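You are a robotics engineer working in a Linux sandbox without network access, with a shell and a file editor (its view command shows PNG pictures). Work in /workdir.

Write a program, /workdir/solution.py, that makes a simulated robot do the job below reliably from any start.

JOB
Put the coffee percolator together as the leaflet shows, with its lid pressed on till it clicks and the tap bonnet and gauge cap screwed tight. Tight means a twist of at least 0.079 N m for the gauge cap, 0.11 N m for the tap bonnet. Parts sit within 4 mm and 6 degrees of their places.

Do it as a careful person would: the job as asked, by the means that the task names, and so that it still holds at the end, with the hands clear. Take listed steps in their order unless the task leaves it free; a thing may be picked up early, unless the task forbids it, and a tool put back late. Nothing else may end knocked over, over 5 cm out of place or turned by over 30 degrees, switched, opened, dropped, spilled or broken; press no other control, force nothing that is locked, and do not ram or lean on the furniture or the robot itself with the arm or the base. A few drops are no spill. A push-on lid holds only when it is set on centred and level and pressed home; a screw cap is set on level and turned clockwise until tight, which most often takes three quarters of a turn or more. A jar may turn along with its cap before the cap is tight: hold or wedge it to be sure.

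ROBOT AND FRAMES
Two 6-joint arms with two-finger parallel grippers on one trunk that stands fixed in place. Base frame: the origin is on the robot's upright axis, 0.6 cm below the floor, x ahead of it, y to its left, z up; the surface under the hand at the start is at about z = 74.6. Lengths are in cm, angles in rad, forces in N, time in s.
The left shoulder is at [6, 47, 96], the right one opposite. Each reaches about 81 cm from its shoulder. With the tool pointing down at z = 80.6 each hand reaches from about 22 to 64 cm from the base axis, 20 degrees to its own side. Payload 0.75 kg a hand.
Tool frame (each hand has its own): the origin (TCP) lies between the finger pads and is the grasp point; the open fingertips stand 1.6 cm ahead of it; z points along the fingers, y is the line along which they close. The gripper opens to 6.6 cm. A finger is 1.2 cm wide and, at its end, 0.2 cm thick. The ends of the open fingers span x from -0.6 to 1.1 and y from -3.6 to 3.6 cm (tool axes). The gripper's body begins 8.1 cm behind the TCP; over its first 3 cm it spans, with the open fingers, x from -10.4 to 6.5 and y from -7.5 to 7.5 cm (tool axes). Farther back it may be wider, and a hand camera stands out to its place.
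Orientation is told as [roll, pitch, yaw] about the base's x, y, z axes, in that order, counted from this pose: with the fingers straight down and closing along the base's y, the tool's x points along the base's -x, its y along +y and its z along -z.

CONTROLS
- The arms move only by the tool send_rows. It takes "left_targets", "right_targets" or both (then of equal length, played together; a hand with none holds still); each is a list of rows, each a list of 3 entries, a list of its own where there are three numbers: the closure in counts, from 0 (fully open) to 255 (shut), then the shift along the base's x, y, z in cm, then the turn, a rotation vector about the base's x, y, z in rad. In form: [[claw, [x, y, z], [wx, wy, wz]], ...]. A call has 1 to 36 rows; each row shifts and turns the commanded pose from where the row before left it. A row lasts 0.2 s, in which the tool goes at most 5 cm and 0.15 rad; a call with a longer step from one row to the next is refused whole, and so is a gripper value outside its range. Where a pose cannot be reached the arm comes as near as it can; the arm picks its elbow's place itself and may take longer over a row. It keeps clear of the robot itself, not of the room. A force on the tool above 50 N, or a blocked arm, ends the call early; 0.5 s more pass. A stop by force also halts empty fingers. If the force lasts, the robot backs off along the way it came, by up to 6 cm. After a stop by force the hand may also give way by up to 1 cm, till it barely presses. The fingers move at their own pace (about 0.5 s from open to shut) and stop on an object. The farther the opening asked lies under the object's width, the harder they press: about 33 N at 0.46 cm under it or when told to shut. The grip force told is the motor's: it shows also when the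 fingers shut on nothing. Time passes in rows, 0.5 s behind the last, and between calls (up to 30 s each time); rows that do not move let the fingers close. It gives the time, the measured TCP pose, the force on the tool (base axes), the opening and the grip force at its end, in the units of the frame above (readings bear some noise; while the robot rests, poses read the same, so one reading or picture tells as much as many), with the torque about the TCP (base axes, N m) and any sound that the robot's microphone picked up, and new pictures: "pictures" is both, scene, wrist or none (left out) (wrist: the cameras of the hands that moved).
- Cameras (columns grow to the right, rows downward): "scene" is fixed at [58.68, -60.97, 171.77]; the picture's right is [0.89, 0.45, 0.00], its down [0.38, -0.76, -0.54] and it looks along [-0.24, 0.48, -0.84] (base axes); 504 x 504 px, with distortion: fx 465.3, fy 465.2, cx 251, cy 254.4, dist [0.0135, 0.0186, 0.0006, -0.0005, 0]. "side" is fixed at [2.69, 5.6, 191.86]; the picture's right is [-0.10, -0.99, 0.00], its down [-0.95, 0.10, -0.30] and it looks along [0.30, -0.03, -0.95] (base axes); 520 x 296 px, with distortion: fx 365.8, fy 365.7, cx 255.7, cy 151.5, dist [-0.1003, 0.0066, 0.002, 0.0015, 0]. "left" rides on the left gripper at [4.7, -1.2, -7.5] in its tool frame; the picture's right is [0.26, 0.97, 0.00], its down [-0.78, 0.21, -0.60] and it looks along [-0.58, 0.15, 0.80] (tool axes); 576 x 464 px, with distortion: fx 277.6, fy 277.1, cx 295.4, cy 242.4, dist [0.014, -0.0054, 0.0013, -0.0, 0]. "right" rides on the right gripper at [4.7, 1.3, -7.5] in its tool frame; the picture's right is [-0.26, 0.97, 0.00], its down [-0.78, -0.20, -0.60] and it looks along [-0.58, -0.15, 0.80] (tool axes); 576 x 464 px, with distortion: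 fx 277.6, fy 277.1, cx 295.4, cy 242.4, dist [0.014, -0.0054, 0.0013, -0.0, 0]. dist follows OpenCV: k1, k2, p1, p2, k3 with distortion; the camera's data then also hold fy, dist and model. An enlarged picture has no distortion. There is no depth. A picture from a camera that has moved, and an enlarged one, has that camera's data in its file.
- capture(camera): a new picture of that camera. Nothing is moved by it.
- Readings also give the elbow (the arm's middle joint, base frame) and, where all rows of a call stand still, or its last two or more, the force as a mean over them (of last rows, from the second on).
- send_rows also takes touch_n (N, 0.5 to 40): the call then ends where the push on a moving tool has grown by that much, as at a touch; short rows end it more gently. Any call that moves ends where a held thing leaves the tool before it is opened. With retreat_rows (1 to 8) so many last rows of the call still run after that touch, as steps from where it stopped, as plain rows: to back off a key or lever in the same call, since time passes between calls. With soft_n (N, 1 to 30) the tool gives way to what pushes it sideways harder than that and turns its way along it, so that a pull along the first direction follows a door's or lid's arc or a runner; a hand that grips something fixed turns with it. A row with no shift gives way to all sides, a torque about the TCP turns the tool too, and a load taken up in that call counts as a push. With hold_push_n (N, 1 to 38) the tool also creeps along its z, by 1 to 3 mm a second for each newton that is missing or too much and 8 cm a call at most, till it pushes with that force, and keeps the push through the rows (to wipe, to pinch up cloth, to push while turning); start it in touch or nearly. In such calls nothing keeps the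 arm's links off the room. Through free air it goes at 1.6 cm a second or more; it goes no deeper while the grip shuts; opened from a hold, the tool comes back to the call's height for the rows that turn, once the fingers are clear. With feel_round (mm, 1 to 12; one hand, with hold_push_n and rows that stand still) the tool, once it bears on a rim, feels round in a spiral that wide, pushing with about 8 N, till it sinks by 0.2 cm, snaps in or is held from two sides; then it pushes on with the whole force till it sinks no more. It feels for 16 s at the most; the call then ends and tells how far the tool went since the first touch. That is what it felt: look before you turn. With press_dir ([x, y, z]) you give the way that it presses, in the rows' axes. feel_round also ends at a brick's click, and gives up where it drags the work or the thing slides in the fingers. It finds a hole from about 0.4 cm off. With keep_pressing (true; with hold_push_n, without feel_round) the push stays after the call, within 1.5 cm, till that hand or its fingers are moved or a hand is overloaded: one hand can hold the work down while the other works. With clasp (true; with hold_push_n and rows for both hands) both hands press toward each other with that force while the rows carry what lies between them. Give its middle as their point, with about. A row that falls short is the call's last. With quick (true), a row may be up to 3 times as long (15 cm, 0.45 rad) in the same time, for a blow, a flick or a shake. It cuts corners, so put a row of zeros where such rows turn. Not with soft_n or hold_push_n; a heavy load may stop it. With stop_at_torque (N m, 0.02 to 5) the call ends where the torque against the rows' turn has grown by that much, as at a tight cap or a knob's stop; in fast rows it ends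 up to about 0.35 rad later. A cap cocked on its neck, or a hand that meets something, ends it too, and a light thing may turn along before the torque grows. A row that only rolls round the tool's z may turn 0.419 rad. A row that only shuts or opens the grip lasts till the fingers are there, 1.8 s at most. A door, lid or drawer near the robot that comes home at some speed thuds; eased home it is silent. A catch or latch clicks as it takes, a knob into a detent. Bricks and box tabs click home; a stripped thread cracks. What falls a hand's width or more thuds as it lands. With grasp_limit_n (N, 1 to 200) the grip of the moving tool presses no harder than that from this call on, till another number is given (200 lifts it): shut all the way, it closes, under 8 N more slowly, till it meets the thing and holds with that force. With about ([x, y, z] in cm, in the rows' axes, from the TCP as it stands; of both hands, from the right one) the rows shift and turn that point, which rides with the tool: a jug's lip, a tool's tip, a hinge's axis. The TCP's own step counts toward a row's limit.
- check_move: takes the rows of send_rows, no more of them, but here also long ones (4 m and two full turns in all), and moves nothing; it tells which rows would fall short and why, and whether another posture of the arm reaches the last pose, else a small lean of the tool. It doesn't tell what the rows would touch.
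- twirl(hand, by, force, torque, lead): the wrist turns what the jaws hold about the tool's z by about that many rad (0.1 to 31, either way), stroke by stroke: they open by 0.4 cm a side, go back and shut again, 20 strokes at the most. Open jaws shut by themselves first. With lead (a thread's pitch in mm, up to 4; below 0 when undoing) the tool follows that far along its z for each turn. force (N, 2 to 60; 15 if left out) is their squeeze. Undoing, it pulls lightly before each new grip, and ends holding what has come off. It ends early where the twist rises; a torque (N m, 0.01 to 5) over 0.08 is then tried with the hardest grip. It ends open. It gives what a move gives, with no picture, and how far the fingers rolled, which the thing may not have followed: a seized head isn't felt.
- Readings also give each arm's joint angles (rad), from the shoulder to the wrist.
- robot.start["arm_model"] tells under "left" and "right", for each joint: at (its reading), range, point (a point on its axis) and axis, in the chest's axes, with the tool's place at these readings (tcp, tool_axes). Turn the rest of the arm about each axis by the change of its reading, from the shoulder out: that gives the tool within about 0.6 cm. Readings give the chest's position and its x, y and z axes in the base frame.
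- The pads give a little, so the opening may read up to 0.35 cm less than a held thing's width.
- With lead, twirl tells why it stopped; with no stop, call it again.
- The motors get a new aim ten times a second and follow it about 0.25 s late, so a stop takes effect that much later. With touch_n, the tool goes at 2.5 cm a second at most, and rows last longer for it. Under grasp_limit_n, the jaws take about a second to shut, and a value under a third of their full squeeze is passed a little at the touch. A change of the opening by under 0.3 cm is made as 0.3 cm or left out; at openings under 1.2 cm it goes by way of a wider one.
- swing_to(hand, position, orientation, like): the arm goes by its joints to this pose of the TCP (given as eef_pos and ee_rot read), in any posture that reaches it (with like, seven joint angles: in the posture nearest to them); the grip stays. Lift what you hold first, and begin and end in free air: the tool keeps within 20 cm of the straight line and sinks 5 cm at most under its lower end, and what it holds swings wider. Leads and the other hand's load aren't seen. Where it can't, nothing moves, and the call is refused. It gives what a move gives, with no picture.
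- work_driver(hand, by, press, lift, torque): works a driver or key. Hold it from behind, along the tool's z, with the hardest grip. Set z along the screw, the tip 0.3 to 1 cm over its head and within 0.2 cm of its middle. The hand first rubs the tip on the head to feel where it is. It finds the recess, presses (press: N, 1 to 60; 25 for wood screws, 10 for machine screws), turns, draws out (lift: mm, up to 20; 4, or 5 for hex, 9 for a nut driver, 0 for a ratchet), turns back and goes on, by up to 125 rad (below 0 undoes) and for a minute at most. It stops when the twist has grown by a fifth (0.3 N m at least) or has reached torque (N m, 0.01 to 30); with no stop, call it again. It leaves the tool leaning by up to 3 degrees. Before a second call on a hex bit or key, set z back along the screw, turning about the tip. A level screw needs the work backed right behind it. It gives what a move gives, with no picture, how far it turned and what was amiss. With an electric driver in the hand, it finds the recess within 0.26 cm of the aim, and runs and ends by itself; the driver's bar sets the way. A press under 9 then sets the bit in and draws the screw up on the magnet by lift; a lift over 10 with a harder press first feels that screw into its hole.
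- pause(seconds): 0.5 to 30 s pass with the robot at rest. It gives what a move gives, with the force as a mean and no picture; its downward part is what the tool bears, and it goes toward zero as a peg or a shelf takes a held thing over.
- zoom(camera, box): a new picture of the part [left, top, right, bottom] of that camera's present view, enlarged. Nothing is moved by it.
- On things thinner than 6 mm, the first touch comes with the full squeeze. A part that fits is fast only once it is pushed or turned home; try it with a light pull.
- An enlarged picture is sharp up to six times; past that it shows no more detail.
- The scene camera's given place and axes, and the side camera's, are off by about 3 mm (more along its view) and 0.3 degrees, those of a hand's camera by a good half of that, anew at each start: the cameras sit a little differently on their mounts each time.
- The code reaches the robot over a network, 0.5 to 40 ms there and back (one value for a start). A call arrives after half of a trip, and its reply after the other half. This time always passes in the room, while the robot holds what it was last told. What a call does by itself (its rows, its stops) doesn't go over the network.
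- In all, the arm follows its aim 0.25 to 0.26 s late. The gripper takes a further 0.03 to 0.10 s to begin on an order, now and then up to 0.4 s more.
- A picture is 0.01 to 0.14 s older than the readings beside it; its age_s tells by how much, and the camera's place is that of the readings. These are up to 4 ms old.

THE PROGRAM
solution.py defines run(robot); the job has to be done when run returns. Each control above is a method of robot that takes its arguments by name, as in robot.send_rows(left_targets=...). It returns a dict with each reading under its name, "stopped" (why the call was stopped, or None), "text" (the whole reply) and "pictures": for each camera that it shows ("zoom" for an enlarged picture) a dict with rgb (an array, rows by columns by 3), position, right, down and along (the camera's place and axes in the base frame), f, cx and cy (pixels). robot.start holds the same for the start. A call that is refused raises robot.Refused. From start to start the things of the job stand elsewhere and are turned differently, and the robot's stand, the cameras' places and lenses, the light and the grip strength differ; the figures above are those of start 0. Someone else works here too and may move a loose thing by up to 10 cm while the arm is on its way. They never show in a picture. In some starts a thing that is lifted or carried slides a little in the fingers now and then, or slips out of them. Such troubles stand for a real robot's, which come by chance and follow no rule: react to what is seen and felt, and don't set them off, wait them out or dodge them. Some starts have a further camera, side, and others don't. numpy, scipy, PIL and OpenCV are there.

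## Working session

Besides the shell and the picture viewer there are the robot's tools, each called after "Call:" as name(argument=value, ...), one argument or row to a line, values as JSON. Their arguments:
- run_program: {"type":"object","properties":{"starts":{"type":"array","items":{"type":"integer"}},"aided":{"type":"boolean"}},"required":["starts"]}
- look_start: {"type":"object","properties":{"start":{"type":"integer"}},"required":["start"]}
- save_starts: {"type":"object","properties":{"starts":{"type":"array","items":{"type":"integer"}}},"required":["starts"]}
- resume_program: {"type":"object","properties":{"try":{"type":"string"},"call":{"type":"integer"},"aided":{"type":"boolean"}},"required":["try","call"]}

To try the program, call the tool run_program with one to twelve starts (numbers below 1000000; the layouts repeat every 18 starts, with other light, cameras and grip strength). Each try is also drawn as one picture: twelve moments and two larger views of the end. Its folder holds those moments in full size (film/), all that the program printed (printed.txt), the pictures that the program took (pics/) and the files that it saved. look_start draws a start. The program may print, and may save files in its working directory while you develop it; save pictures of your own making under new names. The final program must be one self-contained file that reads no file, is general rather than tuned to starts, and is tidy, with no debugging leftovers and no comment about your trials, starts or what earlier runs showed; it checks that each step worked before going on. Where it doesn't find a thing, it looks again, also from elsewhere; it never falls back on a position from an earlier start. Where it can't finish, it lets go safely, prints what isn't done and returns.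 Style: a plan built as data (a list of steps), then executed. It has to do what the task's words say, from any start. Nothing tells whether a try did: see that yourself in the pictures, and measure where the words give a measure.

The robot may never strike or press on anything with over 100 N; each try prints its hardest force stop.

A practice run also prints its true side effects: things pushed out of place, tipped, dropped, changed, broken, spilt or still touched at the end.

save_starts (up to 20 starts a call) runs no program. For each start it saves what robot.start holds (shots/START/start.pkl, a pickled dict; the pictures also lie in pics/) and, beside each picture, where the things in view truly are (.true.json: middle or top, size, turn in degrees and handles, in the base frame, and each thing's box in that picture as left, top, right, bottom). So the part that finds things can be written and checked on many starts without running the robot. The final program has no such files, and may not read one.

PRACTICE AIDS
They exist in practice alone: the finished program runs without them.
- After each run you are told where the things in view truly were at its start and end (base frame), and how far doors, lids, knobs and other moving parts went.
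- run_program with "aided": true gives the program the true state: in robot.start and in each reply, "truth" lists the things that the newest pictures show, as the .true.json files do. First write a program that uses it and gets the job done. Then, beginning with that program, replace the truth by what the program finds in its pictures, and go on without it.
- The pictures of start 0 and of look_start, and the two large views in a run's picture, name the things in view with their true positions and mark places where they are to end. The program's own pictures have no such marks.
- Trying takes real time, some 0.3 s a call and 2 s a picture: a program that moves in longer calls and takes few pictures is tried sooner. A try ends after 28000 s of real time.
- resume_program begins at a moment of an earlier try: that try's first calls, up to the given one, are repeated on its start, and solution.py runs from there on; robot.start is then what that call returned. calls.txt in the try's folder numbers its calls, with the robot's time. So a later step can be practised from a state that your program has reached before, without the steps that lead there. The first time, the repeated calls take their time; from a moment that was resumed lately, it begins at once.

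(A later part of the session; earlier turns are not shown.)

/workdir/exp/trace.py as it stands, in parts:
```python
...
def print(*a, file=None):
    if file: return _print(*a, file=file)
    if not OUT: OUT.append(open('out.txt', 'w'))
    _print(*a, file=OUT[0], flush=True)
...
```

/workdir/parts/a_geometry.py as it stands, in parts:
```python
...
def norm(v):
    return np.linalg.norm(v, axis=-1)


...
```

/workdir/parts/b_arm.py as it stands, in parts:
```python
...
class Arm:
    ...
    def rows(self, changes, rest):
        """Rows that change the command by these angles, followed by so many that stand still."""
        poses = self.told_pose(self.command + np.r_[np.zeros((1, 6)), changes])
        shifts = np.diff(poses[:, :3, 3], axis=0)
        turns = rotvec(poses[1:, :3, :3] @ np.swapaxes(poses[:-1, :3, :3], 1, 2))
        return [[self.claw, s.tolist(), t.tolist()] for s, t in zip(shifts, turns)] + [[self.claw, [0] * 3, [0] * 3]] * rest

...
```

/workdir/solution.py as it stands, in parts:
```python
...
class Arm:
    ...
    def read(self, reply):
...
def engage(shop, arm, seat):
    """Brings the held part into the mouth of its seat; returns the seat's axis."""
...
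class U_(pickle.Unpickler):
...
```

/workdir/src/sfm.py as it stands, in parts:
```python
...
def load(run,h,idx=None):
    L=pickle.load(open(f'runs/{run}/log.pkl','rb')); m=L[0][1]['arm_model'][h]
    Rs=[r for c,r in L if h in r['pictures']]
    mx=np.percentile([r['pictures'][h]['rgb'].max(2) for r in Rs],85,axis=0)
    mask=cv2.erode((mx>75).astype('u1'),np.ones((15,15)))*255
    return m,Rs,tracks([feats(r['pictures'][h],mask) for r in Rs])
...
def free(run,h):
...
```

View /workdir/runs/042_start204/film.png

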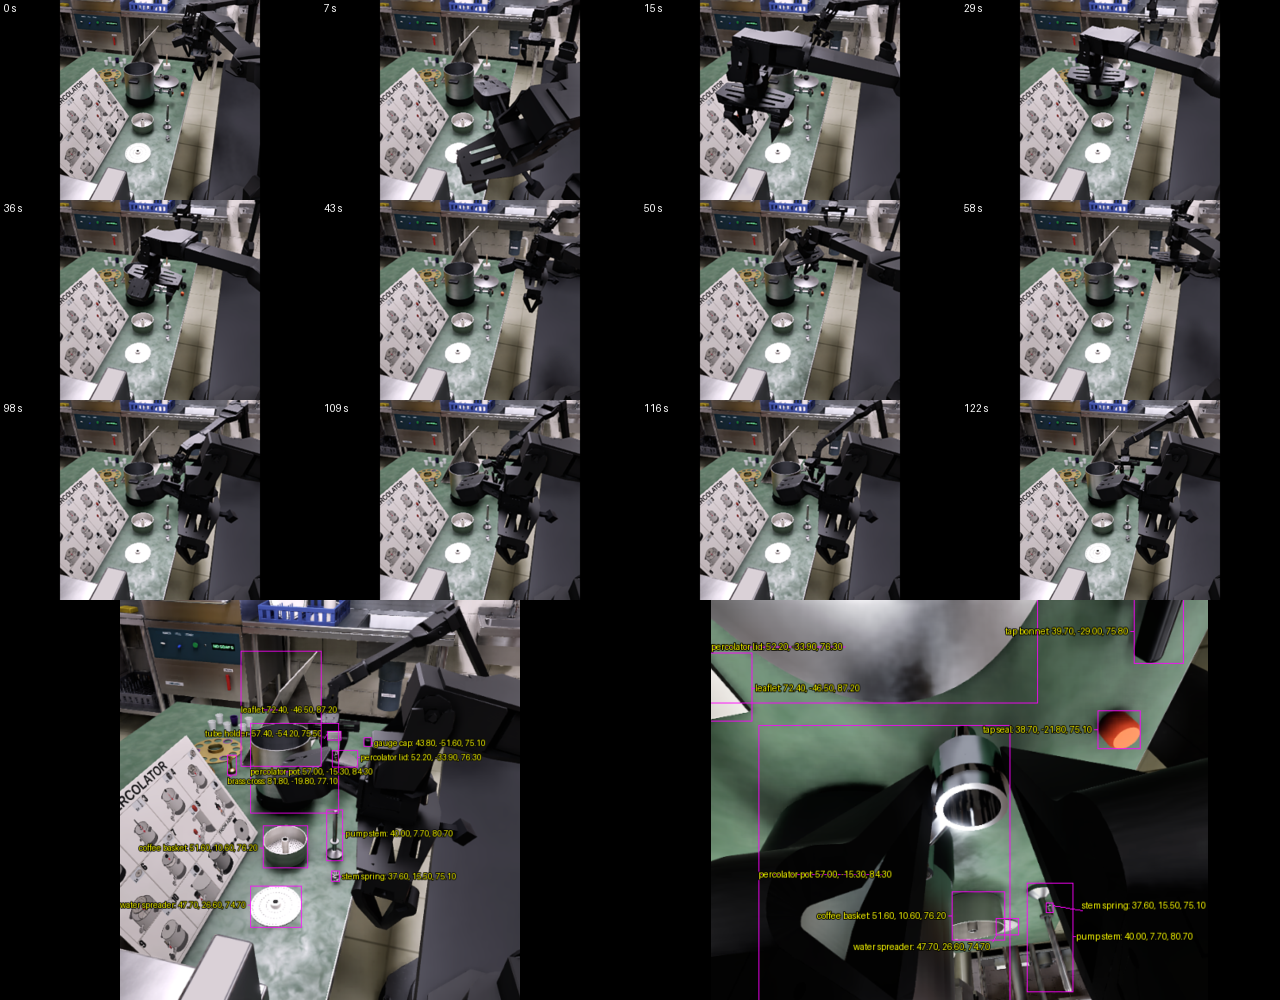

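```bash
cd /workdir && cat > td4.py <<'E'
import pickle,sys,numpy as np
np.set_printoptions(precision=1,suppress=True,linewidth=200)
run,a,b=sys.argv[1],int(sys.argv[2]),int(sys.argv[3])
f=open(f'runs/{run}/log.pkl','rb')
for n in range(b+1):
    try: name,k,r=pickle.load(f)
    except EOFError: break
    if n<a or name!='send_rows': continue
    s='left' if 'left_targets' in k else 'right'; rows=k[s+'_targets']
    p={t['name']:t for t in r.get('truth') or []}.get('percolator pot')
    print(n,s[0],len(rows),rows[0][0],'d',np.sum([x[1] for x in rows],0),'at',np.array(r[s+'_eef_pos']),'F',np.array(r[s+'_wrist_force']).round(),'w%.1f'%r[s+'_gripper_width'],*(['q',np.array(r[s+'_joint angles'])] if len(sys.argv)>4 else []),*([np.array(p['centre']),p['yaw'],p['tilt']] if p else []))
E
grep 'hold .*pot pitch' runs/042_start{204,188,220}/out.txt | cut -c14-130 | tr -s ' '; python3 td4.py 042_start204 20 50 q | tr -s ' '
```

```text
t204/out.txt: #24 hold right percolator pot pitch 15 opening 2.97 q [ 0.8 0.58 1.54 -0.22 0.83 0.84]
t188/out.txt: #25 hold right percolator pot pitch 15 opening 2.98 q [ 0.94 0.75 1.21 -0.25 1.04 1.09]
t188/out.txt: #152 hold right percolator pot pitch 15 opening 2.98 q [ 0.74 0.4 1.85 0.13 0.64 -0.45]
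t220/out.txt: #25 hold right percolator pot pitch 45 opening 4.98 q [ 0.54 0.88 0.82 0.75 1.12 -1.3 ]
t220/out.txt: #49 hold left percolator pot pitch 23 opening 4.98 q [-1. 0.68 1.07 0.38 1.29 1.81]
t220/out.txt: #267 hold right percolator pot pitch 15 opening 2.98 q [ 0.76 0.73 1.26 0.14 0.92 -0.54]
t220/out.txt: #342 hold right percolator pot pitch 15 opening 2.98 q [ 0.9 0.5 1.68 -0.07 0.7 0.22]
t220/out.txt: #421 hold right percolator pot pitch 15 opening 2.98 q [ 0.75 0.45 1.77 0.07 0.66 -0.23]
t220/out.txt: #667 hold left percolator pot pitch 15 opening 4.98 q [-0.65 0.31 1.65 -0.12 0.95 0.47]
21 r 6 54 d [ 0.5 0.1 -2.2] at [ 43.7 -12.8 82.3] F [1. 1. 2.] w5.2 q [ 0.8 0.6 0. 1.6 -0.3 0.8 0.9] [ 56. -11.4 84. ] -84.0 0
22 r 3 54 d [0.2 0.4 0.4] at [ 43.7 -12.7 82.3] F [-2. -1. 1.] w5.2 q [ 0.8 0.6 0. 1.6 -0.2 0.8 0.9] [ 56. -11.4 84. ] -84.0 0
24 r 4 255 d [0. 0. 0.] at [ 43.6 -12.7 82.3] F [-2. -4. -1.] w3.0 q [ 0.8 0.6 0. 1.6 -0.2 0.8 0.9] [ 56. -11.4 84. ] -84.0 0
25 r 4 255 d [-1. -3.1 0.7] at [ 43.1 -15.6 82.3] F [ 7. 4. -4.] w3.0 q [ 0.8 0.5 0. 1.7 -0.2 0.7 0.7] [ 55.2 -12.4 84. ] -75.0 0
26 r 4 255 d [-0.4 -2.5 -0.1] at [ 42.7 -18.3 82.4] F [ 8. 4. -4.] w3.0 q [ 0.7 0.4 0. 1.8 -0.1 0.6 0.4] [ 54.4 -13.5 84. ] -67.0 0
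27 r 4 255 d [ 0.1 -1.9 -0. ] at [ 42.7 -20.1 82.4] F [ 6. 5. -5.] w3.0 q [ 0.6 0.4 0. 1.9 -0. 0.6 0.1] [ 54. -14.3 84. ] -62.0 0
28 r 4 255 d [ 0.5 -2. -0. ] at [ 43.2 -22.2 82.3] F [ 3. 2. -5.] w2.9 q [ 0.6 0.4 0. 1.9 0.1 0.6 -0.2] [ 53.8 -15.2 84. ] -57.0 0
29 r 4 255 d [ 1. -1.5 -0.7] at [ 43.9 -23.8 82.3] F [-3. -0. 0.] w3.0 q [ 0.5 0.4 0. 1.9 0.2 0.6 -0.5] [ 53.9 -15.8 84. ] -52.0 0
30 r 4 255 d [ 0.5 -0.5 -0. ] at [ 44. -23.9 82.3] F [-3. -0. -1.] w3.0 q [ 0.5 0.4 0. 1.9 0.2 0.7 -0.7] [ 53.9 -15.9 84. ] -51.0 0
31 r 4 255 d [-0.1 -0.3 -0. ] at [ 44.1 -24.3 82.3] F [-0. 0. -1.] w3.0 q [ 0.5 0.4 0. 1.9 0.2 0.7 -0.9] [ 53.8 -16.1 84. ] -50.0 0
32 r 4 255 d [ 0.7 -0.4 -0. ] at [ 44.2 -24.6 82.3] F [-10. -4. 6.] w3.0 q [ 0.4 0.4 0. 1.8 0.3 0.7 -1. ] [ 53.8 -16.1 84. ] -50.0 0
33 r 4 255 d [1.5 0.6 0.5] at [ 45.2 -25.3 82.2] F [-21. -12. 8.] w3.0 q [ 0.4 0.5 0. 1.7 0.3 0.9 -1.2] [ 54.2 -16.6 84. ] -47.0 0
34 r 4 255 d [1.3 1.6 0.9] at [ 47.9 -25.9 82.8] F [-12. -15. 3.] w3.0 q [ 0.4 0.5 0. 1.6 0.2 1. -1.3] [ 56. -16.3 84.3] -41.0 1
35 r 4 255 d [0.8 1.1 0.1] at [ 49.4 -25.4 83. ] F [ -9. -16. 1.] w3.0 q [ 0.4 0.6 0. 1.5 0.2 1. -1.4] [ 57. -15.3 84.4] -38.0 2
36 r 4 255 d [-0.8 1.3 -0.2] at [ 49.5 -25.4 82.8] F [-11. -20. 4.] w3.0 q [ 0.4 0.6 0. 1.5 0.2 1. -1.4] [ 57. -15.3 84.3] -38.0 1
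```

```bash
cd /workdir && grep -B22 'bonnet tight: stopped' runs/042_start188/out.txt | grep -v -e 'fit ' -e settle | tr -s ' ' | cut -c1-190; echo; grep -B60 'cap tight: the pot is no longer' runs/042_start220/out.txt | grep -v -e 'fit ' -e settle -e 'urge sink'| tail -n 18 | tr -s ' ' | cut -c1-190
```

```text
 #506 glide engage miss [0.02 0.2 0.16] turn [ 0.34 -0.55 -0.02] F [0.37 0.22 1.01] in pot [17.39 -0.07 11.25]
 #507 urge sink F [-0.24 -0.77 0.22] T [ 0.04 -0.05 -0.02] in pot [17.54 -0.15 10.86] lag [-0.23 -0.11 -0.57]
 #508 urge sink F [0.19 0.29 0.88] T [ 0.01 0.04 -0.01] in pot [17.31 0.03 10.61] lag [-0.39 -0.23 -0.62]
 #509 urge sink F [0.48 0.66 0.62] T [ 0. 0.04 -0.05] in pot [17.41 -0.03 10.37] lag [-0.35 -0.24 -0.68]
 #510 urge sink F [-0.09 -0.05 0.18] T [-0.01 0.04 0.05] in pot [17.6 0.04 9.95] lag [-0.35 -0.13 -0.55]
 #511 urge sink F [0.53 0.21 0.36] T [0. 0.03 0.01] in pot [17.49 0.09 9.65] lag [-0.44 -0.16 -0.55]
 #512 urge sink F [0.55 0.41 0.6 ] T [-0.05 0. 0.01] in pot [17.53 0.04 9.37] lag [-0.42 -0.15 -0.58]
 #513 urge sink F [0.48 0.17 0.77] T [-0.07 0. 0. ] in pot [17.55 0.05 9.09] lag [-0.43 -0.1 -0.59]
 #514 urge sink F [-0.17 -0.4 3.41] T [-0.08 0.08 0.03] in pot [17.44 0.04 8.91] lag [-0.47 -0.17 -0.71]
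 #515 urge sink F [-0.57 -1.02 9.36] T [-0.11 0.21 0.05] in pot [17.34 0.09 8.92] lag [-0.56 -0.23 -1.02]
 #516 urge stir F [-0.29 -0.58 7. ] T [0.06 0.06 0.01] in pot [17.4 -0.12 8.7 ] lag [-0.38 -0.26 -0.8 ]
 #517 urge sink F [-0.42 -0.99 9.85] T [-0.08 0.16 0.02] in pot [17.37 -0.11 8.71] lag [-0.37 -0.33 -1.1 ]
 #518 urge stir F [-0.25 -0.28 8.46] T [-0.04 0.12 -0.03] in pot [17.34 -0.04 8.63] lag [-0.44 -0.35 -1.02]
 #518 SUNK tap bonnet to 8.63 aim 8.35 off [0.03 0.17]
 #519 urge push F [-0.82 -1.54 10.03] T [-0.07 0.16 0.01] in pot [17.3 -0.04 8.63] lag [-0.49 -0.4 -1.16]
 #520 send_rows stopped in row 10 (right hand): the torque grew by the amount asked; the commanded pose is now the measured one
 #520 urge <genexpr> F [-0.2 0. 6.7] T [-0.07 0.01 -0.1 ] in pot [17.49 0.08 8.51] lag [0. 0. 0.]
 #521 urge <genexpr> F [-2.14 -2.83 6.02] T [-0.02 0.08 0.05] in pot [17.78 0.09 8.93] lag [ 0.11 0.13 -0.42]
 #522 urge <genexpr> F [-0.99 -0.55 0.33] T [-0.01 -0.01 0.03] in pot [17.46 -0.32 8.72] lag [ 0.2 -0.27 -0.21]
 #523 urge <genexpr> F [ 2.48 -1.7 4.4 ] T [ 0.44 0.08 -0.53] in pot [17.58 0.95 8.56] lag [-0.74 0.38 -0.05]
 #524 send_rows stopped in row 22 (right hand): the held thing left the tool; the commanded pose is now the measured one
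 #524 urge <genexpr> F [ 2. -1.2 0.3] T [ 0. 0.02 -0.02] in pot [17.42 0.45 8.81] lag [0. 0. 0.]
Trouble while trying to screw the tap bonnet tight: stopped in row 22 (right hand): the held thing left the tool; the commanded pose is now the measured one

 #749 load at [ 0.06 -0.02 1.33] axis [-0.01 0. -1. ]
 #752 load at [ 0.06 -0.02 1.33] axis [-0.01 0. -1. ]
 #754 state lined up
 #755 glide engage miss [ 0.14 -0. -0.07] turn [ 0.02 0.04 -0.21] F [3.33 4.14 0.58] in pot [11.96 0.13 20.23]
 #756 glide engage miss [0.01 0.02 0.05] turn [ 0.01 0. -0.04] F [2.81 3.68 0.74] in pot [11.93 0.14 19.58]
 #767 urge stir F [0.55 0.68 4.46] T [ 0.06 0.07 -0.01] in pot [12.13 0.04 17.28] lag [ 0.28 0.05 -0.27]
 #768 urge stir F [0.43 0.23 4.29] T [-0.09 0.04 0.04] in pot [12.19 0.17 17.27] lag [ 0.19 0.15 -0.26]
 #768 SUNK gauge cap to 17.27 aim 16.85 off [ 0.1 -0.24]
 #769 urge push F [-0.96 -1.39 0.38] T [ 0.02 0. -0.01] in pot [12.29 0.12 17.3 ] lag [ 0.25 0.19 -0.5 ]
 #770 urge <genexpr> F [-0.14 -0.12 4.92] T [-0.05 0.11 0.07] in pot [12.31 0.32 17.32] lag [ 0.07 0.29 -0.52]
 #771 urge <genexpr> F [-1.01 -1.35 1.44] T [-0.02 0.04 0.03] in pot [12.35 0.05 17.29] lag [ 0.34 0.24 -0.49]
 #772 urge <genexpr> F [-0.2 2.04 1.55] T [ 0. -0.34 -0.35] in pot [12.07 -0.16 16.97] lag [ 0.43 -0.1 -0.18]
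 #773 urge <genexpr> F [-3.76 0.64 0.37] T [ 0.06 0.11 -0.07] in pot [11.88 -0.88 17.44] lag [ 1.03 -0.48 -0.64]
 #773 THREAD gauge cap False 17.27 -> 17.44 turned -0.10
 #774 glide lift_off miss [ 0.06 -0.07 0.29] turn [ 0.08 -0.43 0.17] F [-0.73 -0.44 -1.17] in pot [11.92 -0.8 20.89]
 #775 load at [-0.05 -0.04 1.43] axis [-0. 0. -1.]
 #777 load at [-0.05 -0.05 1.44] axis [-0. 0.01 -1. ]
Trouble while trying to screw the gauge cap tight: the pot is no longer where it was seen
```

```bash
cd /workdir && cat > td5.py <<'E'
import pickle,sys,numpy as np
np.set_printoptions(precision=2,suppress=True,linewidth=200)
run,a,b,part=sys.argv[1],int(sys.argv[2]),int(sys.argv[3]),sys.argv[4]
f=open(f'runs/{run}/log.pkl','rb')
for n in range(b+1):
    try: name,k,r=pickle.load(f)
    except EOFError: break
    if n<a or name!='send_rows': continue
    s='left' if 'left_targets' in k else 'right'; rows=k[s+'_targets']
    T={t['name']:t for t in r.get('truth') or []}; p=T.get('percolator pot'); c=T.get(part); o=[]
    if p and c:
        y=np.radians(p['yaw']-90); R=np.array([[np.cos(y),np.sin(y),0],[-np.sin(y),np.cos(y),0],[0,0,1]])
        o=['pot',p['yaw'],p['tilt'],'part',R@(np.array(c['centre'])-p['centre'])+[5.13,0,0],c['yaw'],c['tilt']]
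    print(n,len(rows),'z%.2f'%r[s+'_eef_pos'][2],'q6 %.2f'%r[s+'_joint angles'][6],'F',np.array(r[s+'_wrist_force']).round(),'T%.2f'%r[s+'_ft_torque'][2],'w%.2f'%r[s+'_gripper_width'],*o,r.get('heard') or '')
E
python3 td5.py 042_start188 513 524 "tap bonnet" | tr -s ' '; echo; python3 td5.py 042_start220 763 774 "gauge cap"| tr -s ' '; grep -h THREAD runs/042*/out.txt | cut -c8- | sort | tr '\n' ';' | sed 's/THREAD//g; s/turned//g'; python3 te.py cap 042; python3 te.py bonnet 042
```

```text
513 6 z88.62 q6 -2.71 F [-1. 1. 1.] T0.00 w0.69 pot -26.0 0 part [17.43 0.1 1.7 ] -160.0 1 
514 6 z88.44 q6 -2.71 F [-0. -0. 4.] T0.03 w0.69 pot -26.0 0 part [17.43 0.1 1.5 ] -160.0 1 
515 6 z88.45 q6 -2.71 F [-0. -0. 10.] T0.05 w0.69 pot -26.0 0 part [17.3 0.15 1.5 ] -160.0 1 
516 36 z88.23 q6 -2.71 F [-0. 0. 8.] T0.01 w0.69 pot -26.0 1 part [17.25 0.01 1.3 ] -160.0 0 
517 6 z88.24 q6 -2.71 F [-1. -1. 9.] T0.02 w0.69 pot -26.0 1 part [17.16 -0.03 1.3 ] -160.0 0 
518 36 z88.16 q6 -2.72 F [-1. -0. 8.] T-0.03 w0.69 pot -26.0 2 part [17.07 0.15 1.2 ] -159.0 0 
519 6 z88.16 q6 -2.72 F [-0. -1. 10.] T0.01 w0.69 pot -26.0 2 part [17.07 0.15 1.2 ] -159.0 0 
520 29 z88.04 q6 -1.85 F [-0. 0. 7.] T-0.10 w0.69 pot -26.0 2 part [17.16 0.19 1.1 ] 152.0 1 
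521 24 z88.45 q6 0.22 F [-2. -3. 6.] T0.05 w0.69 pot -27.0 0 part [17.6 0.41 1.5 ] 34.0 2 
522 24 z88.23 q6 2.27 F [-0. -1. -0.] T0.03 w0.69 pot -27.0 0 part [17.34 0.05 1.3 ] -85.0 3 
523 29 z88.09 q6 -0.22 F [ 3. -2. 4.] T-0.53 w1.34 pot -21.0 0 part [17.54 0.05 1.1 ] 21.0 0 
524 29 z88.35 q6 -2.30 F [ 2. -1. 0.] T-0.02 w0.00 pot 32.0 13 part [17.3 -0.53 2.5 ] 74.0 13 

763 6 z94.10 q6 -2.54 F [ 3. 4. -0.] T-0.01 w2.58 pot -19.0 0 part [12.12 -0.03 8.7 ] 94.0 1 
764 6 z94.05 q6 -2.54 F [2. 3. 0.] T0.02 w2.58 pot -19.0 0 part [12.09 0.07 8.7 ] 94.0 1 
765 6 z93.88 q6 -2.54 F [2. 3. 3.] T-0.02 w2.58 pot -19.0 0 part [11.96 0.13 8.5 ] 94.0 1 
766 6 z93.89 q6 -2.54 F [2. 4. 4.] T0.03 w2.58 pot -19.0 0 part [12.05 0.16 8.5 ] 94.0 1 
767 36 z93.89 q6 -2.54 F [0. 1. 4.] T-0.01 w2.58 pot -19.0 0 part [12.18 0.1 8.5 ] 94.0 1 
768 36 z93.89 q6 -2.54 F [0. 0. 3.] T0.04 w2.58 pot -19.0 0 part [12.24 0.23 8.5 ] 94.0 1 
769 6 z93.92 q6 -2.54 F [-2. -2. -1.] T-0.01 w2.58 pot -19.0 0 part [12.37 0.17 8.5 ] 94.0 1 
770 28 z93.89 q6 -0.12 F [1. 0. 5.] T0.07 w2.58 pot -19.0 0 part [12.31 0.36 8.6 ] -45.0 3 
771 28 z93.98 q6 2.30 F [-0. 0. 2.] T0.03 w2.58 pot -19.0 0 part [12.37 0.17 8.5 ] 178.0 2 
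772 28 z93.54 q6 -0.15 F [0. 1. 1.] T-0.35 w2.51 pot 62.0 2 part [11.89 -0.37 8.2 ] -53.0 2 
773 28 z94.02 q6 -2.64 F [-3. 0. -1.] T-0.07 w2.51 pot 89.0 3 part [12.24 -0.58 8.7 ] 89.0 2 
774 8 z97.48 q6 -2.64 F [-1. 0. -1.] T-0.01 w2.51 pot 88.0 18 part [15.25 -0.35 12.4 ] 89.0 2 
 gauge cap False 17.27 -> 17.44  -0.10; gauge cap True 17.02 -> 16.89  4.89; gauge cap True 17.06 -> 16.85  4.91; gauge cap True 17.06 -> 16.85  4.96; gauge cap True 17.10 -> 16.96  5.00; gauge cap True 17.14 -> 16.90  5.06; gauge cap True 17.15 -> 16.96  5.15; gauge cap True 17.15 -> 16.97  4.89; tap bonnet True 8.34 -> 8.16  4.85; tap bonnet True 8.51 -> 8.36  4.89; tap bonnet True 8.56 -> 8.38  4.59; tap bonnet True 8.60 -> 8.41  4.92; tap bonnet True 8.60 -> 8.45  4.96; tap bonnet True 8.62 -> 8.50  4.86; tap bonnet True 8.83 -> 8.44  4.91; tap bonnet True 8.84 -> 8.41  5.01;042_182 [z1.38>1.45 x0.00 S17.02 F12] h16.89 r28 h16.69 r25 h16.57 r26 h16.49 f28
042_184 [z1.32>1.32 x0.04 S17.10 F4] h16.96 r33 h16.76 r27 h16.74 r26 h16.62 f26
042_200 [z1.30>1.31 x0.03 S17.06 F8] h16.85 r27 h16.80 r29 h16.58 r27 h16.58 f32
042_201 [z1.29>1.28 x0.02 S17.15 F12] h16.96 r30 h16.81 r30 h16.59 r29 h16.54 f27
042_203 [z1.10>1.08 x0.05 S17.14 F12] h16.90 r28 h16.70 r29 h16.53 r29 h16.51 f31
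042_208 [z1.27>1.27 x0.04 S17.46 F9] [z1.26>1.26 x0.04 S17.15 F10] h16.97 r33 h16.78 r26 h16.48 r29 h16.35 f32
042_209 [z1.20>1.19 x0.01 S17.06 F2] h16.85 r30 h16.77 r29 h16.51 r28 h16.50 f33
042_220 TROUBLE TROUBLE TROUBLE TROUBLE TROUBLE TROUBLE
042_182 [z1.18>1.15 x-0.05 S8.51 F19] h8.36 r27 h8.29 r28 h8.14 r26 h8.06 r28 h8.13 r29 h8.09 f25
042_184 [z1.23>1.57 x0.04 S8.84 F9] h8.41 r29 h8.25 r28 h8.19 r32 h8.11 r29 h7.94 r30 h8.04 f26
042_188 [z1.32>1.32 x0.02 S8.63 F8] h8.81 TROUBLE TROUBLE TROUBLE TROUBLE TROUBLE TROUBLE TROUBLE
042_200 [z1.32>1.73 x-0.07 S8.56 F10] h8.38 r29 h8.25 r32 h8.23 r29 h8.10 r31 h8.06 r32 h8.03 f30
042_201 [z1.03>1.04 x-0.06 S8.83 F10] h8.44 r31 h8.37 r32 h8.31 r29 h8.30 r33 h8.10 r30 h8.07 f29
042_203 [z1.17>1.15 x-0.00 S8.60 F11] h8.41 r30 h8.30 r30 h8.27 r31 h8.20 r31 h8.13 r28 h8.11 r38 h8.09 f29
042_208 TROUBLE [z1.13>1.13 x-0.04 S8.62 F8] h8.50 r32 h8.38 r31 h8.27 r32 h8.14 r32 h8.08 r31 h8.10 f27
042_209 [z1.32>1.30 x0.05 S8.34 F7] h8.16 r26 h7.90 r24 h7.99 r26 h7.91 r26 h8.01 r27 h8.06 f25
042_220 [z1.30>1.31 x-0.04 S8.60 F12] h8.45 r29 h8.32 r27 h8.15 r27 h8.28 r28 h8.11 r28 h8.13 f28
```

```bash
cd /workdir && cat > tf.py <<'E'
import sys,re,glob
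part=sys.argv[1]; step,mouth={'cap':(9,17.4),'bonnet':(7,8.9)}[part]
for run in sorted(sum([glob.glob(f'runs/{a}*') for a in sys.argv[2:]],[])):
    m=re.search(r'== #\d+ step %d .*?(?=\n==|\Z)'%step,open(run+'/out.txt').read(),re.S)
    if not m: continue
    for seg in re.findall(r'glide engage.*?SUNK',m[0],re.S):
        o=[];free=[]
        for k,F,p in re.findall(r'urge (\w+) F \[([^\]]*)\].*?in pot \[([^\]]*)\]',seg):
            h,f=float(p.split()[2])-mouth,float(F.split()[2])
            if h>.35 and k=='sink': free.append(f)
            else: o.append('%s%d:%.0f'%('~'*(k=='stir'),round(100*h),f))
        print(run[6:].replace('start',''),'%.0f..%.0f'%(min(free+[9]),max(free+[-9])),*o)
E
python3 tf.py bonnet 039 040 042; echo; python3 tf.py cap 039 040 042; python3 - <<'E'
import sys; sys.argv=['x']
exec(open('runs/042_start204/solution.py').read())
import glob
f=sorted(glob.glob('runs/042_start204/state_3*.pkl'))[-1]
u=U_(open(f,'rb')); u.robot=None
class U2(U_):
    def find_class(s,m,n): return globals()[n] if n in ('Arm','Workshop') else super().find_class(m,n)
u=U2(open(f,'rb')); u.robot=None; shop,_,_=u.load(); a=shop.arms[1]; print(f,a.slack,a.command-a.motors)
E
```

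```text
39_40 -0..0 ~119:-1 ~119:-1
39_40 0..1 13:1 -12:0 -30:3 -43:5 -43:10
39_42 0..1 12:1 -9:0 -22:4 -24:8
39_43 0..1 28:1 12:4 3:11 1:11 ~-12:10 -14:10 ~-28:10 -28:10
39_44 0..1 25:1 11:4 9:12 ~8:12 ~7:9
39_44 1..1 35:1 10:3 8:10 0:11 ~0:9 ~-1:9
39_45 0..1 19:1 7:3 -28:5 -28:5
39_46 0..1 14:1 11:10 ~-16:6 -16:7 ~-18:8
39_48 1..1 35:1 3:1 -27:1 -53:6 -53:6 -53:6 -53:7
39_50 0..1 26:1 -23:4 -23:7 -23:11
39_51 0..1 32:1 5:1 -4:10 -7:11 ~-8:10 ~-5:10
39_55 -0..-0 ~146:-0 ~138:-0
39_55 1..1 14:1 -18:1 -31:5 -31:7 -32:12
40_180 0..1 -6:0 -21:2 -22:7 -30:11
40_181 0..1 8:1 -16:5 -17:6 -17:11 ~-19:13 ~-20:12
40_182 1..1 26:1 6:7 3:9 -3:10 ~4:9 ~3:6
40_182 0..1 16:1 6:4 6:7 2:8 ~-4:9 -29:8 -29:9
40_183 0..1 17:1 -14:0 -34:10 -38:15
40_184 0..1 35:1 7:1 -19:1 -33:9 -32:10 -33:11
40_185 1..1 22:0 1:4 -2:9 -2:9 ~-18:7 -18:9 ~-33:9 -36:9
40_186 1..1 17:1 2:4 1:10 -1:10 ~-32:4 -32:6
40_187 0..1 8:1 -30:0 -31:6 -31:12
40_188 0..1 14:0 3:6 -6:9 ~-12:9 -14:11 ~-23:10 -33:11 -38:10
40_189 1..1 9:1 -13:1 -30:7 -30:11
40_43 0..1 35:1 11:0 -27:1 -28:8 -28:11
40_46 0..1 27:0 6:1 -20:4 -20:7 -20:9 ~-22:13
42_182 1..1 16:1 -16:1 -35:5 -38:16 -39:19
42_184 1..1 17:1 -1:2 -2:7 -2:8 ~-3:9 ~-6:9
42_188 0..1 19:1 1:3 2:9 ~-20:7 -19:10 ~-27:8
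42_200 1..1 26:0 -10:1 -29:7 -31:9 -34:10
42_201 0..1 11:1 1:5 0:8 ~-6:12 ~-7:10
42_203 1..1 30:1 2:1 0:9 -15:9 -19:9 ~-29:10 -30:11
42_208 0..1 34:1 1:1 -28:5 -28:8
42_209 1..1 33:0 7:1 -9:6 -13:6 -13:7 ~-52:6 -56:7
42_220 0..1 28:1 1:0 -26:0 -29:10 -30:12

39_40 0..1 33:1 6:-0 -4:3 -4:3 ~0:-1 ~4:0
39_40 -0..1 -4:-0 -4:0 -6:3 ~-2:-0 ~-5:2
39_42 -0..0 23:0 6:0 5:0 ~-25:-0 -27:0
39_43 -0..0 ~123:-0 ~110:-0
39_43 0..1 14:2 14:10 ~14:10 ~15:10
39_43 1..1 32:0 16:5 -17:9 -19:11 ~-19:8 ~-19:9
39_44 0..1 ~45:0 ~28:0 28:0
39_44 1..1 24:1 -2:1 -27:9 -27:11
39_45 -0..1 ~27:-0 29:0 ~8:0 5:4
39_45 0..1 10:1 5:1 -32:3 -33:9 -33:11
39_46 0..1 8:1 -18:1 -18:5 -24:11
39_48 0..1 ~120:-0 ~99:0
39_48 1..1 32:1 0:6 -2:10 -5:11 ~-8:9 ~-12:7
39_50 1..1 32:1 19:4 18:11 ~18:6 ~-15:8 -16:9
39_51 -0..0 ~79:-0 ~62:0
39_51 1..1 4:1 -10:1 -39:9 -39:11 -39:12
39_55 0..1 ~12:-1 11:-0 ~3:1 3:1
39_55 1..1 8:1 -16:1 -33:9 -34:11
40_180 0..1 ~89:0 ~83:-0
40_180 1..1 24:1 -13:1 -16:10 -14:11 ~-16:10 ~-19:10
40_181 -0..1 ~96:0 ~83:0
40_181 1..1 25:1 13:1 -3:4 -36:2 -37:10
40_182 -0..1 ~84:0 ~67:0
40_182 1..1 23:1 0:6 1:11 2:12 ~5:8 ~4:9
40_182 1..1 23:1 -9:1 -31:3 -32:11 -32:13
40_183 -0..0 ~106:-0 ~92:-1
40_183 1..1 13:1 -26:1 -28:9 -28:12
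40_184 0..1 27:0 20:0 2:2 3:2 ~-22:1 -31:2
40_185 0..1 23:1 -11:1 -28:2 -28:6
40_186 -0..1 ~61:-1 ~47:-0
40_186 -0..1 11:0 -24:1 -35:3 -35:6
40_187 -0..0 ~84:-1 ~67:0
40_187 0..1 22:1 -1:1 -29:3 -30:10 -30:10
40_188 1..1 18:1 -17:1 -19:5 -25:11
40_189 -0..0 25:0 12:0 1:2 2:4 ~-18:1 -33:-0 -33:3
40_43 -0..1 ~81:-1 34:1 ~18:-0 18:0
40_43 1..1 10:2 -24:2 -27:10 -27:12
40_46 -0..1 ~43:0 ~23:0 21:0
40_46 1..1 18:0 13:2 12:7 ~-22:5 -22:8
42_182 0..1 34:1 -6:1 -20:1 -38:7 -38:12
42_184 0..1 10:0 0:0 -4:1 -31:3 -30:4
42_200 0..1 22:1 -4:1 -33:4 -34:8
42_201 1..1 20:1 12:7 12:12 ~12:10 ~-24:8 -24:11 -25:12
42_203 1..1 32:1 5:1 -26:3 -27:10 -26:12
42_208 0..1 15:1 7:5 7:6 ~7:7 ~6:8 6:9
42_208 1..1 20:1 7:4 -25:5 -25:10
42_209 -0..1 27:1 -1:1 -1:4 ~-12:-1 -24:1 -27:0 -34:2
42_220 -0..1 33:-0 8:0 4:1 -13:3 -12:4 ~-12:4 ~-13:4
```

```bash
cd /workdir && cat out.txt; rm -f out.txt; sed -n 15,99p parts/b_arm.py; grep -e 'state lined up' -e '== ' runs/042_start{188,220,201,208}/out.txt | grep -A2 -e 'step [79]' | cut -c15-60
```

```text
runs/042_start204/state_36.pkl [ 0.1   0.01 -0.03  0.04 -0.   -0.05] [ 0.1  -0.01 -0.04  0.04 -0.01 -0.04]
class Arm:
    """Kinematics of one arm.

    Its true joint angles are the motors' plus offsets, and its foot sits a little askew; both are calibrated.
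    The motors trail their command by the arm's sag, and by the slack that friction or a push takes up.
    """

    def __init__(self, side, start):
        model = start["arm_model"][side]
        points = np.array(model["point"])
        self.side = side
        self.shoulder = points[1] + np.round(start["chest position"], 1)
        self.upper, self.fore = norm(points[3] - points[1]), norm(points[5] - points[3])
        self.hand = norm(model["tcp"] - points[5])
        self.crank = angle_between(unit(points[3] - points[1]), unit(points[5] - points[3]))
        self.crank = model["at"][3] - self.crank
        self.offsets, self.foot = np.zeros(6), frame()
        self.slack = np.zeros(6)
        self.claw, self.load, self.tried = 0, None, []
        self.lens = {name: start["pictures"][side][name] for name in ("f", "cx", "cy")}
        self.picture_size = np.array(start["pictures"][side]["rgb"].shape[1::-1])
        self.read(start)
        self.command = self.told_angles(frame(start[f"{side}_eef_pos"] + 0.8 * Z, FINGERS_DOWN))
        self.mount = self.told_mount = inverse(self.told_pose(self.motors)) @ camera_pose(start["pictures"][side])

    def read(self, reply):
        value = lambda name: reply[f"{self.side}_{name}"]
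        axes = Rotation.from_euler("xyz", value("ee_rot")).as_matrix() @ FINGERS_DOWN
        self.motors = self.told_angles(frame(value("eef_pos"), axes))
        self.force = np.array(reply.get(f"{self.side}_mean force", value("wrist_force")))
        self.torque = np.array(value("ft_torque"))
        self.twist = -self.torque @ axes[:, 2]
        self.opening, self.squeeze = value("gripper_width"), value("finger_force")

    @property
    def joints(self):
        return self.motors + self.offsets

    @property
    def pose(self):
        return self.forward(self.joints)

    def elbow(self, q):
        lean = q[..., 1, None] + self.crank
        return self.shoulder + self.upper * (heading(q[..., 0]) * np.sin(lean) + Z * np.cos(lean))

    def forward(self, q):
        return self.foot @ self.told_pose(q)

    def solve(self, pose):
        return self.told_angles(inverse(self.foot) @ pose)

    def told_pose(self, q):
        fore = about(Z, q[..., 0]) @ about(Y, q[..., 1] + q[..., 2])
        axes = fore @ about(Z, q[..., 3]) @ about(Y, q[..., 4]) @ about(Z, q[..., 5])
        return frame(self.elbow(q) + self.fore * fore[..., 2] + self.hand * axes[..., 2], axes)

    def told_angles(self, pose):
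        wrist = pose[..., :3, 3] - self.hand * pose[..., :3, 2] - self.shoulder
        a, b = self.upper, self.fore
        bend = np.arccos(np.clip((norm(wrist) ** 2 - a * a - b * b) / (2 * a * b), -1, 1))
        lean = np.arctan2(norm(wrist[..., :2]), wrist[..., 2]) - np.arctan2(b * np.sin(bend), a + b * np.cos(bend))
        m = about(Y, -lean - bend) @ about(Z, -bearing(wrist)) @ pose[..., :3, :3]
        return np.stack([bearing(wrist), lean - self.crank, bend + self.crank,
                         np.arctan2(m[..., 1, 2], m[..., 0, 2]), np.arccos(np.clip(m[..., 2, 2], -1, 1)),
                         np.arctan2(m[..., 2, 1], -m[..., 2, 0])], -1)

    def margin(self, q):
        """How far true joint angles keep inside the joints' working ranges."""
        motors = q - self.offsets
        return np.minimum(motors - JOINT_LOW, JOINT_HIGH - motors).min(-1)

    def nudged(self, q, point, shifts):
        """Joint angles with which the wrist alone shifts a point of the tool frame sideways."""
        places = carry(self.forward(q + 1e-3 * np.eye(7, 6)[[3, 4, 6]]), point[None])[:, 0, :2]
        levers = 1e3 * (places[:2] - places[2])
        return q + shifts[..., :2] @ levers.T @ np.linalg.inv(levers @ levers.T + 4 * np.eye(2)) @ np.eye(6)[3:5]

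    def leaning(self, point, force):
        """The lead of the motors' aims with which a point of the tool frame pushes with a force."""
        places = carry(self.forward(self.joints + 1e-3 * np.eye(7, 6)), point[None])[:, 0]
        return 10 * (places[:6] - places[6]) @ force / STIFFNESS

    def trimmed(self, goal, point):
        """Joint angles for a goal; stiff joints that would hardly move stay put, and the wrist makes up for them."""
188/out.txt:== #455 step 7 screw the tap bonne
188/out.txt:  #504 state lined up
188/out.txt:== #625 end

220/out.txt:== #413 step 7 screw the tap bonne
220/out.txt:  #526 state lined up
220/out.txt:== #659 step 8 slide the gauge tub

220/out.txt:== #729 step 9 screw the gauge cap
220/out.txt:  #754 state lined up
220/out.txt:== #894 end

201/out.txt:== #488 step 7 screw the tap bonne
201/out.txt:  #538 state lined up
201/out.txt:== #615 step 8 slide the gauge tub

201/out.txt:== #666 step 9 screw the gauge cap
201/out.txt:  #693 state lined up
201/out.txt:== #758 step 10 take the hands awa

208/out.txt:== #444 step 7 screw the tap bonne
208/out.txt:  #549 state lined up
208/out.txt:== #625 step 8 slide the gauge tub

208/out.txt:== #680 step 9 screw the gauge cap
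208/out.txt:  #708 state lined up
208/out.txt:  #727 state lined up
```

```bash
cd /workdir && cat > td6.py <<'E'
import pickle,sys,re,glob,numpy as np
from scipy.spatial.transform import Rotation as R
def log(run):
    f=open(f'{run}/log.pkl','rb')
    while True:
        try: yield pickle.load(f)
        except EOFError: return
def yaw(r,s): y=R.from_euler('xyz',r[s+'_ee_rot']).as_matrix()[:,1]; return np.degrees(np.arctan2(y[1],y[0]))
w=lambda a:(a+180)%360-180
for run in sorted(sum([glob.glob(f'runs/{a}*') for a in sys.argv[1:]],[])):
    holds={int(m[1]):(m[2],m[3],m[4]) for m in re.finditer(r'#(\d+) hold (\w+) percolator pot pitch (\d+) opening ([\d.]+)',open(run+'/out.txt').read())}
    base=int(re.search(r'#(\d+)',open(run+'/out.txt').read())[1]); cur=None; out=[]
    for n,(name,k,r) in enumerate(log(run) if holds else [],base):
        p={t['name']:t for t in r.get('truth') or []}.get('percolator pot')
        if n in holds: cur=holds[n]; s=cur[0]; h0=yaw(r,s); p0=p['yaw']; x0=np.array(r[s+'_eef_pos']); F=T=S=tl=0; continue
        if cur and name=='send_rows':
            rows=k.get(s+'_targets')
            if not rows or rows[0][0]<255: out.append('%s#%d d%.0f hand%.0f pot%.0f sw%.0f F%.0f t%d'%('T' if float(cur[2])<4 else 'H',n,d,h,pp,S,F,tl)); cur=None; continue
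            h,pp,d=w(yaw(r,s)-h0),w(p['yaw']-p0),np.linalg.norm(r[s+'_eef_pos']-x0); S=max(S,abs(w(h-pp))); F=max(F,np.linalg.norm(r[s+'_wrist_force'])); tl=max(tl,p['tilt'])
        if n>max(holds)+40: break
    print(run[14:],' | '.join(out))
E
python3 td6.py 042
```

```text
182 H#35 d23 hand-110 pot-110 sw1 F26 t3
184 H#34 d16 hand-82 pot-79 sw3 F8 t1 | H#54 d7 hand-31 pot-30 sw1 F4 t0 | T#275 d9 hand-37 pot-19 sw18 F10 t0 | T#291 d9 hand-41 pot-28 sw13 F16 t0 | T#363 d14 hand25 pot36 sw11 F12 t0
188 T#38 d12 hand78 pot65 sw13 F7 t0 | T#158 d5 hand9 pot0 sw9 F6 t0
200 H#36 d23 hand-109 pot-109 sw1 F6 t0 | H#366 d21 hand-141 pot-142 sw2 F8 t0
201 T#42 d19 hand69 pot53 sw16 F11 t0 | T#110 d1 hand18 pot4 sw14 F9 t0 | T#176 d2 hand8 pot-2 sw10 F24 t0 | T#252 d2 hand16 pot8 sw8 F12 t1 | T#327 d1 hand6 pot-2 sw8 F10 t0
203 H#38 d21 hand62 pot61 sw1 F6 t1 | T#266 d6 hand8 pot-1 sw9 F9 t0
204 
208 T#42 d13 hand49 pot40 sw9 F9 t0 | T#154 d1 hand6 pot4 sw2 F10 t0 | T#262 d4 hand26 pot14 sw12 F15 t1 | T#329 d6 hand-18 pot-15 sw3 F8 t0
209 T#34 d12 hand48 pot45 sw3 F6 t0 | T#290 d7 hand-48 pot-37 sw11 F5 t0
220 H#34 d15 hand-80 pot-78 sw2 F6 t0 | H#53 d8 hand-34 pot-34 sw0 F5 t0 | T#275 d8 hand-37 pot-27 sw10 F8 t0 | T#348 d6 hand3 pot10 sw7 F15 t0 | T#432 d15 hand-5 pot-17 sw12 F14 t1 | H#673 d12 hand41 pot41 sw0 F14 t1
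```

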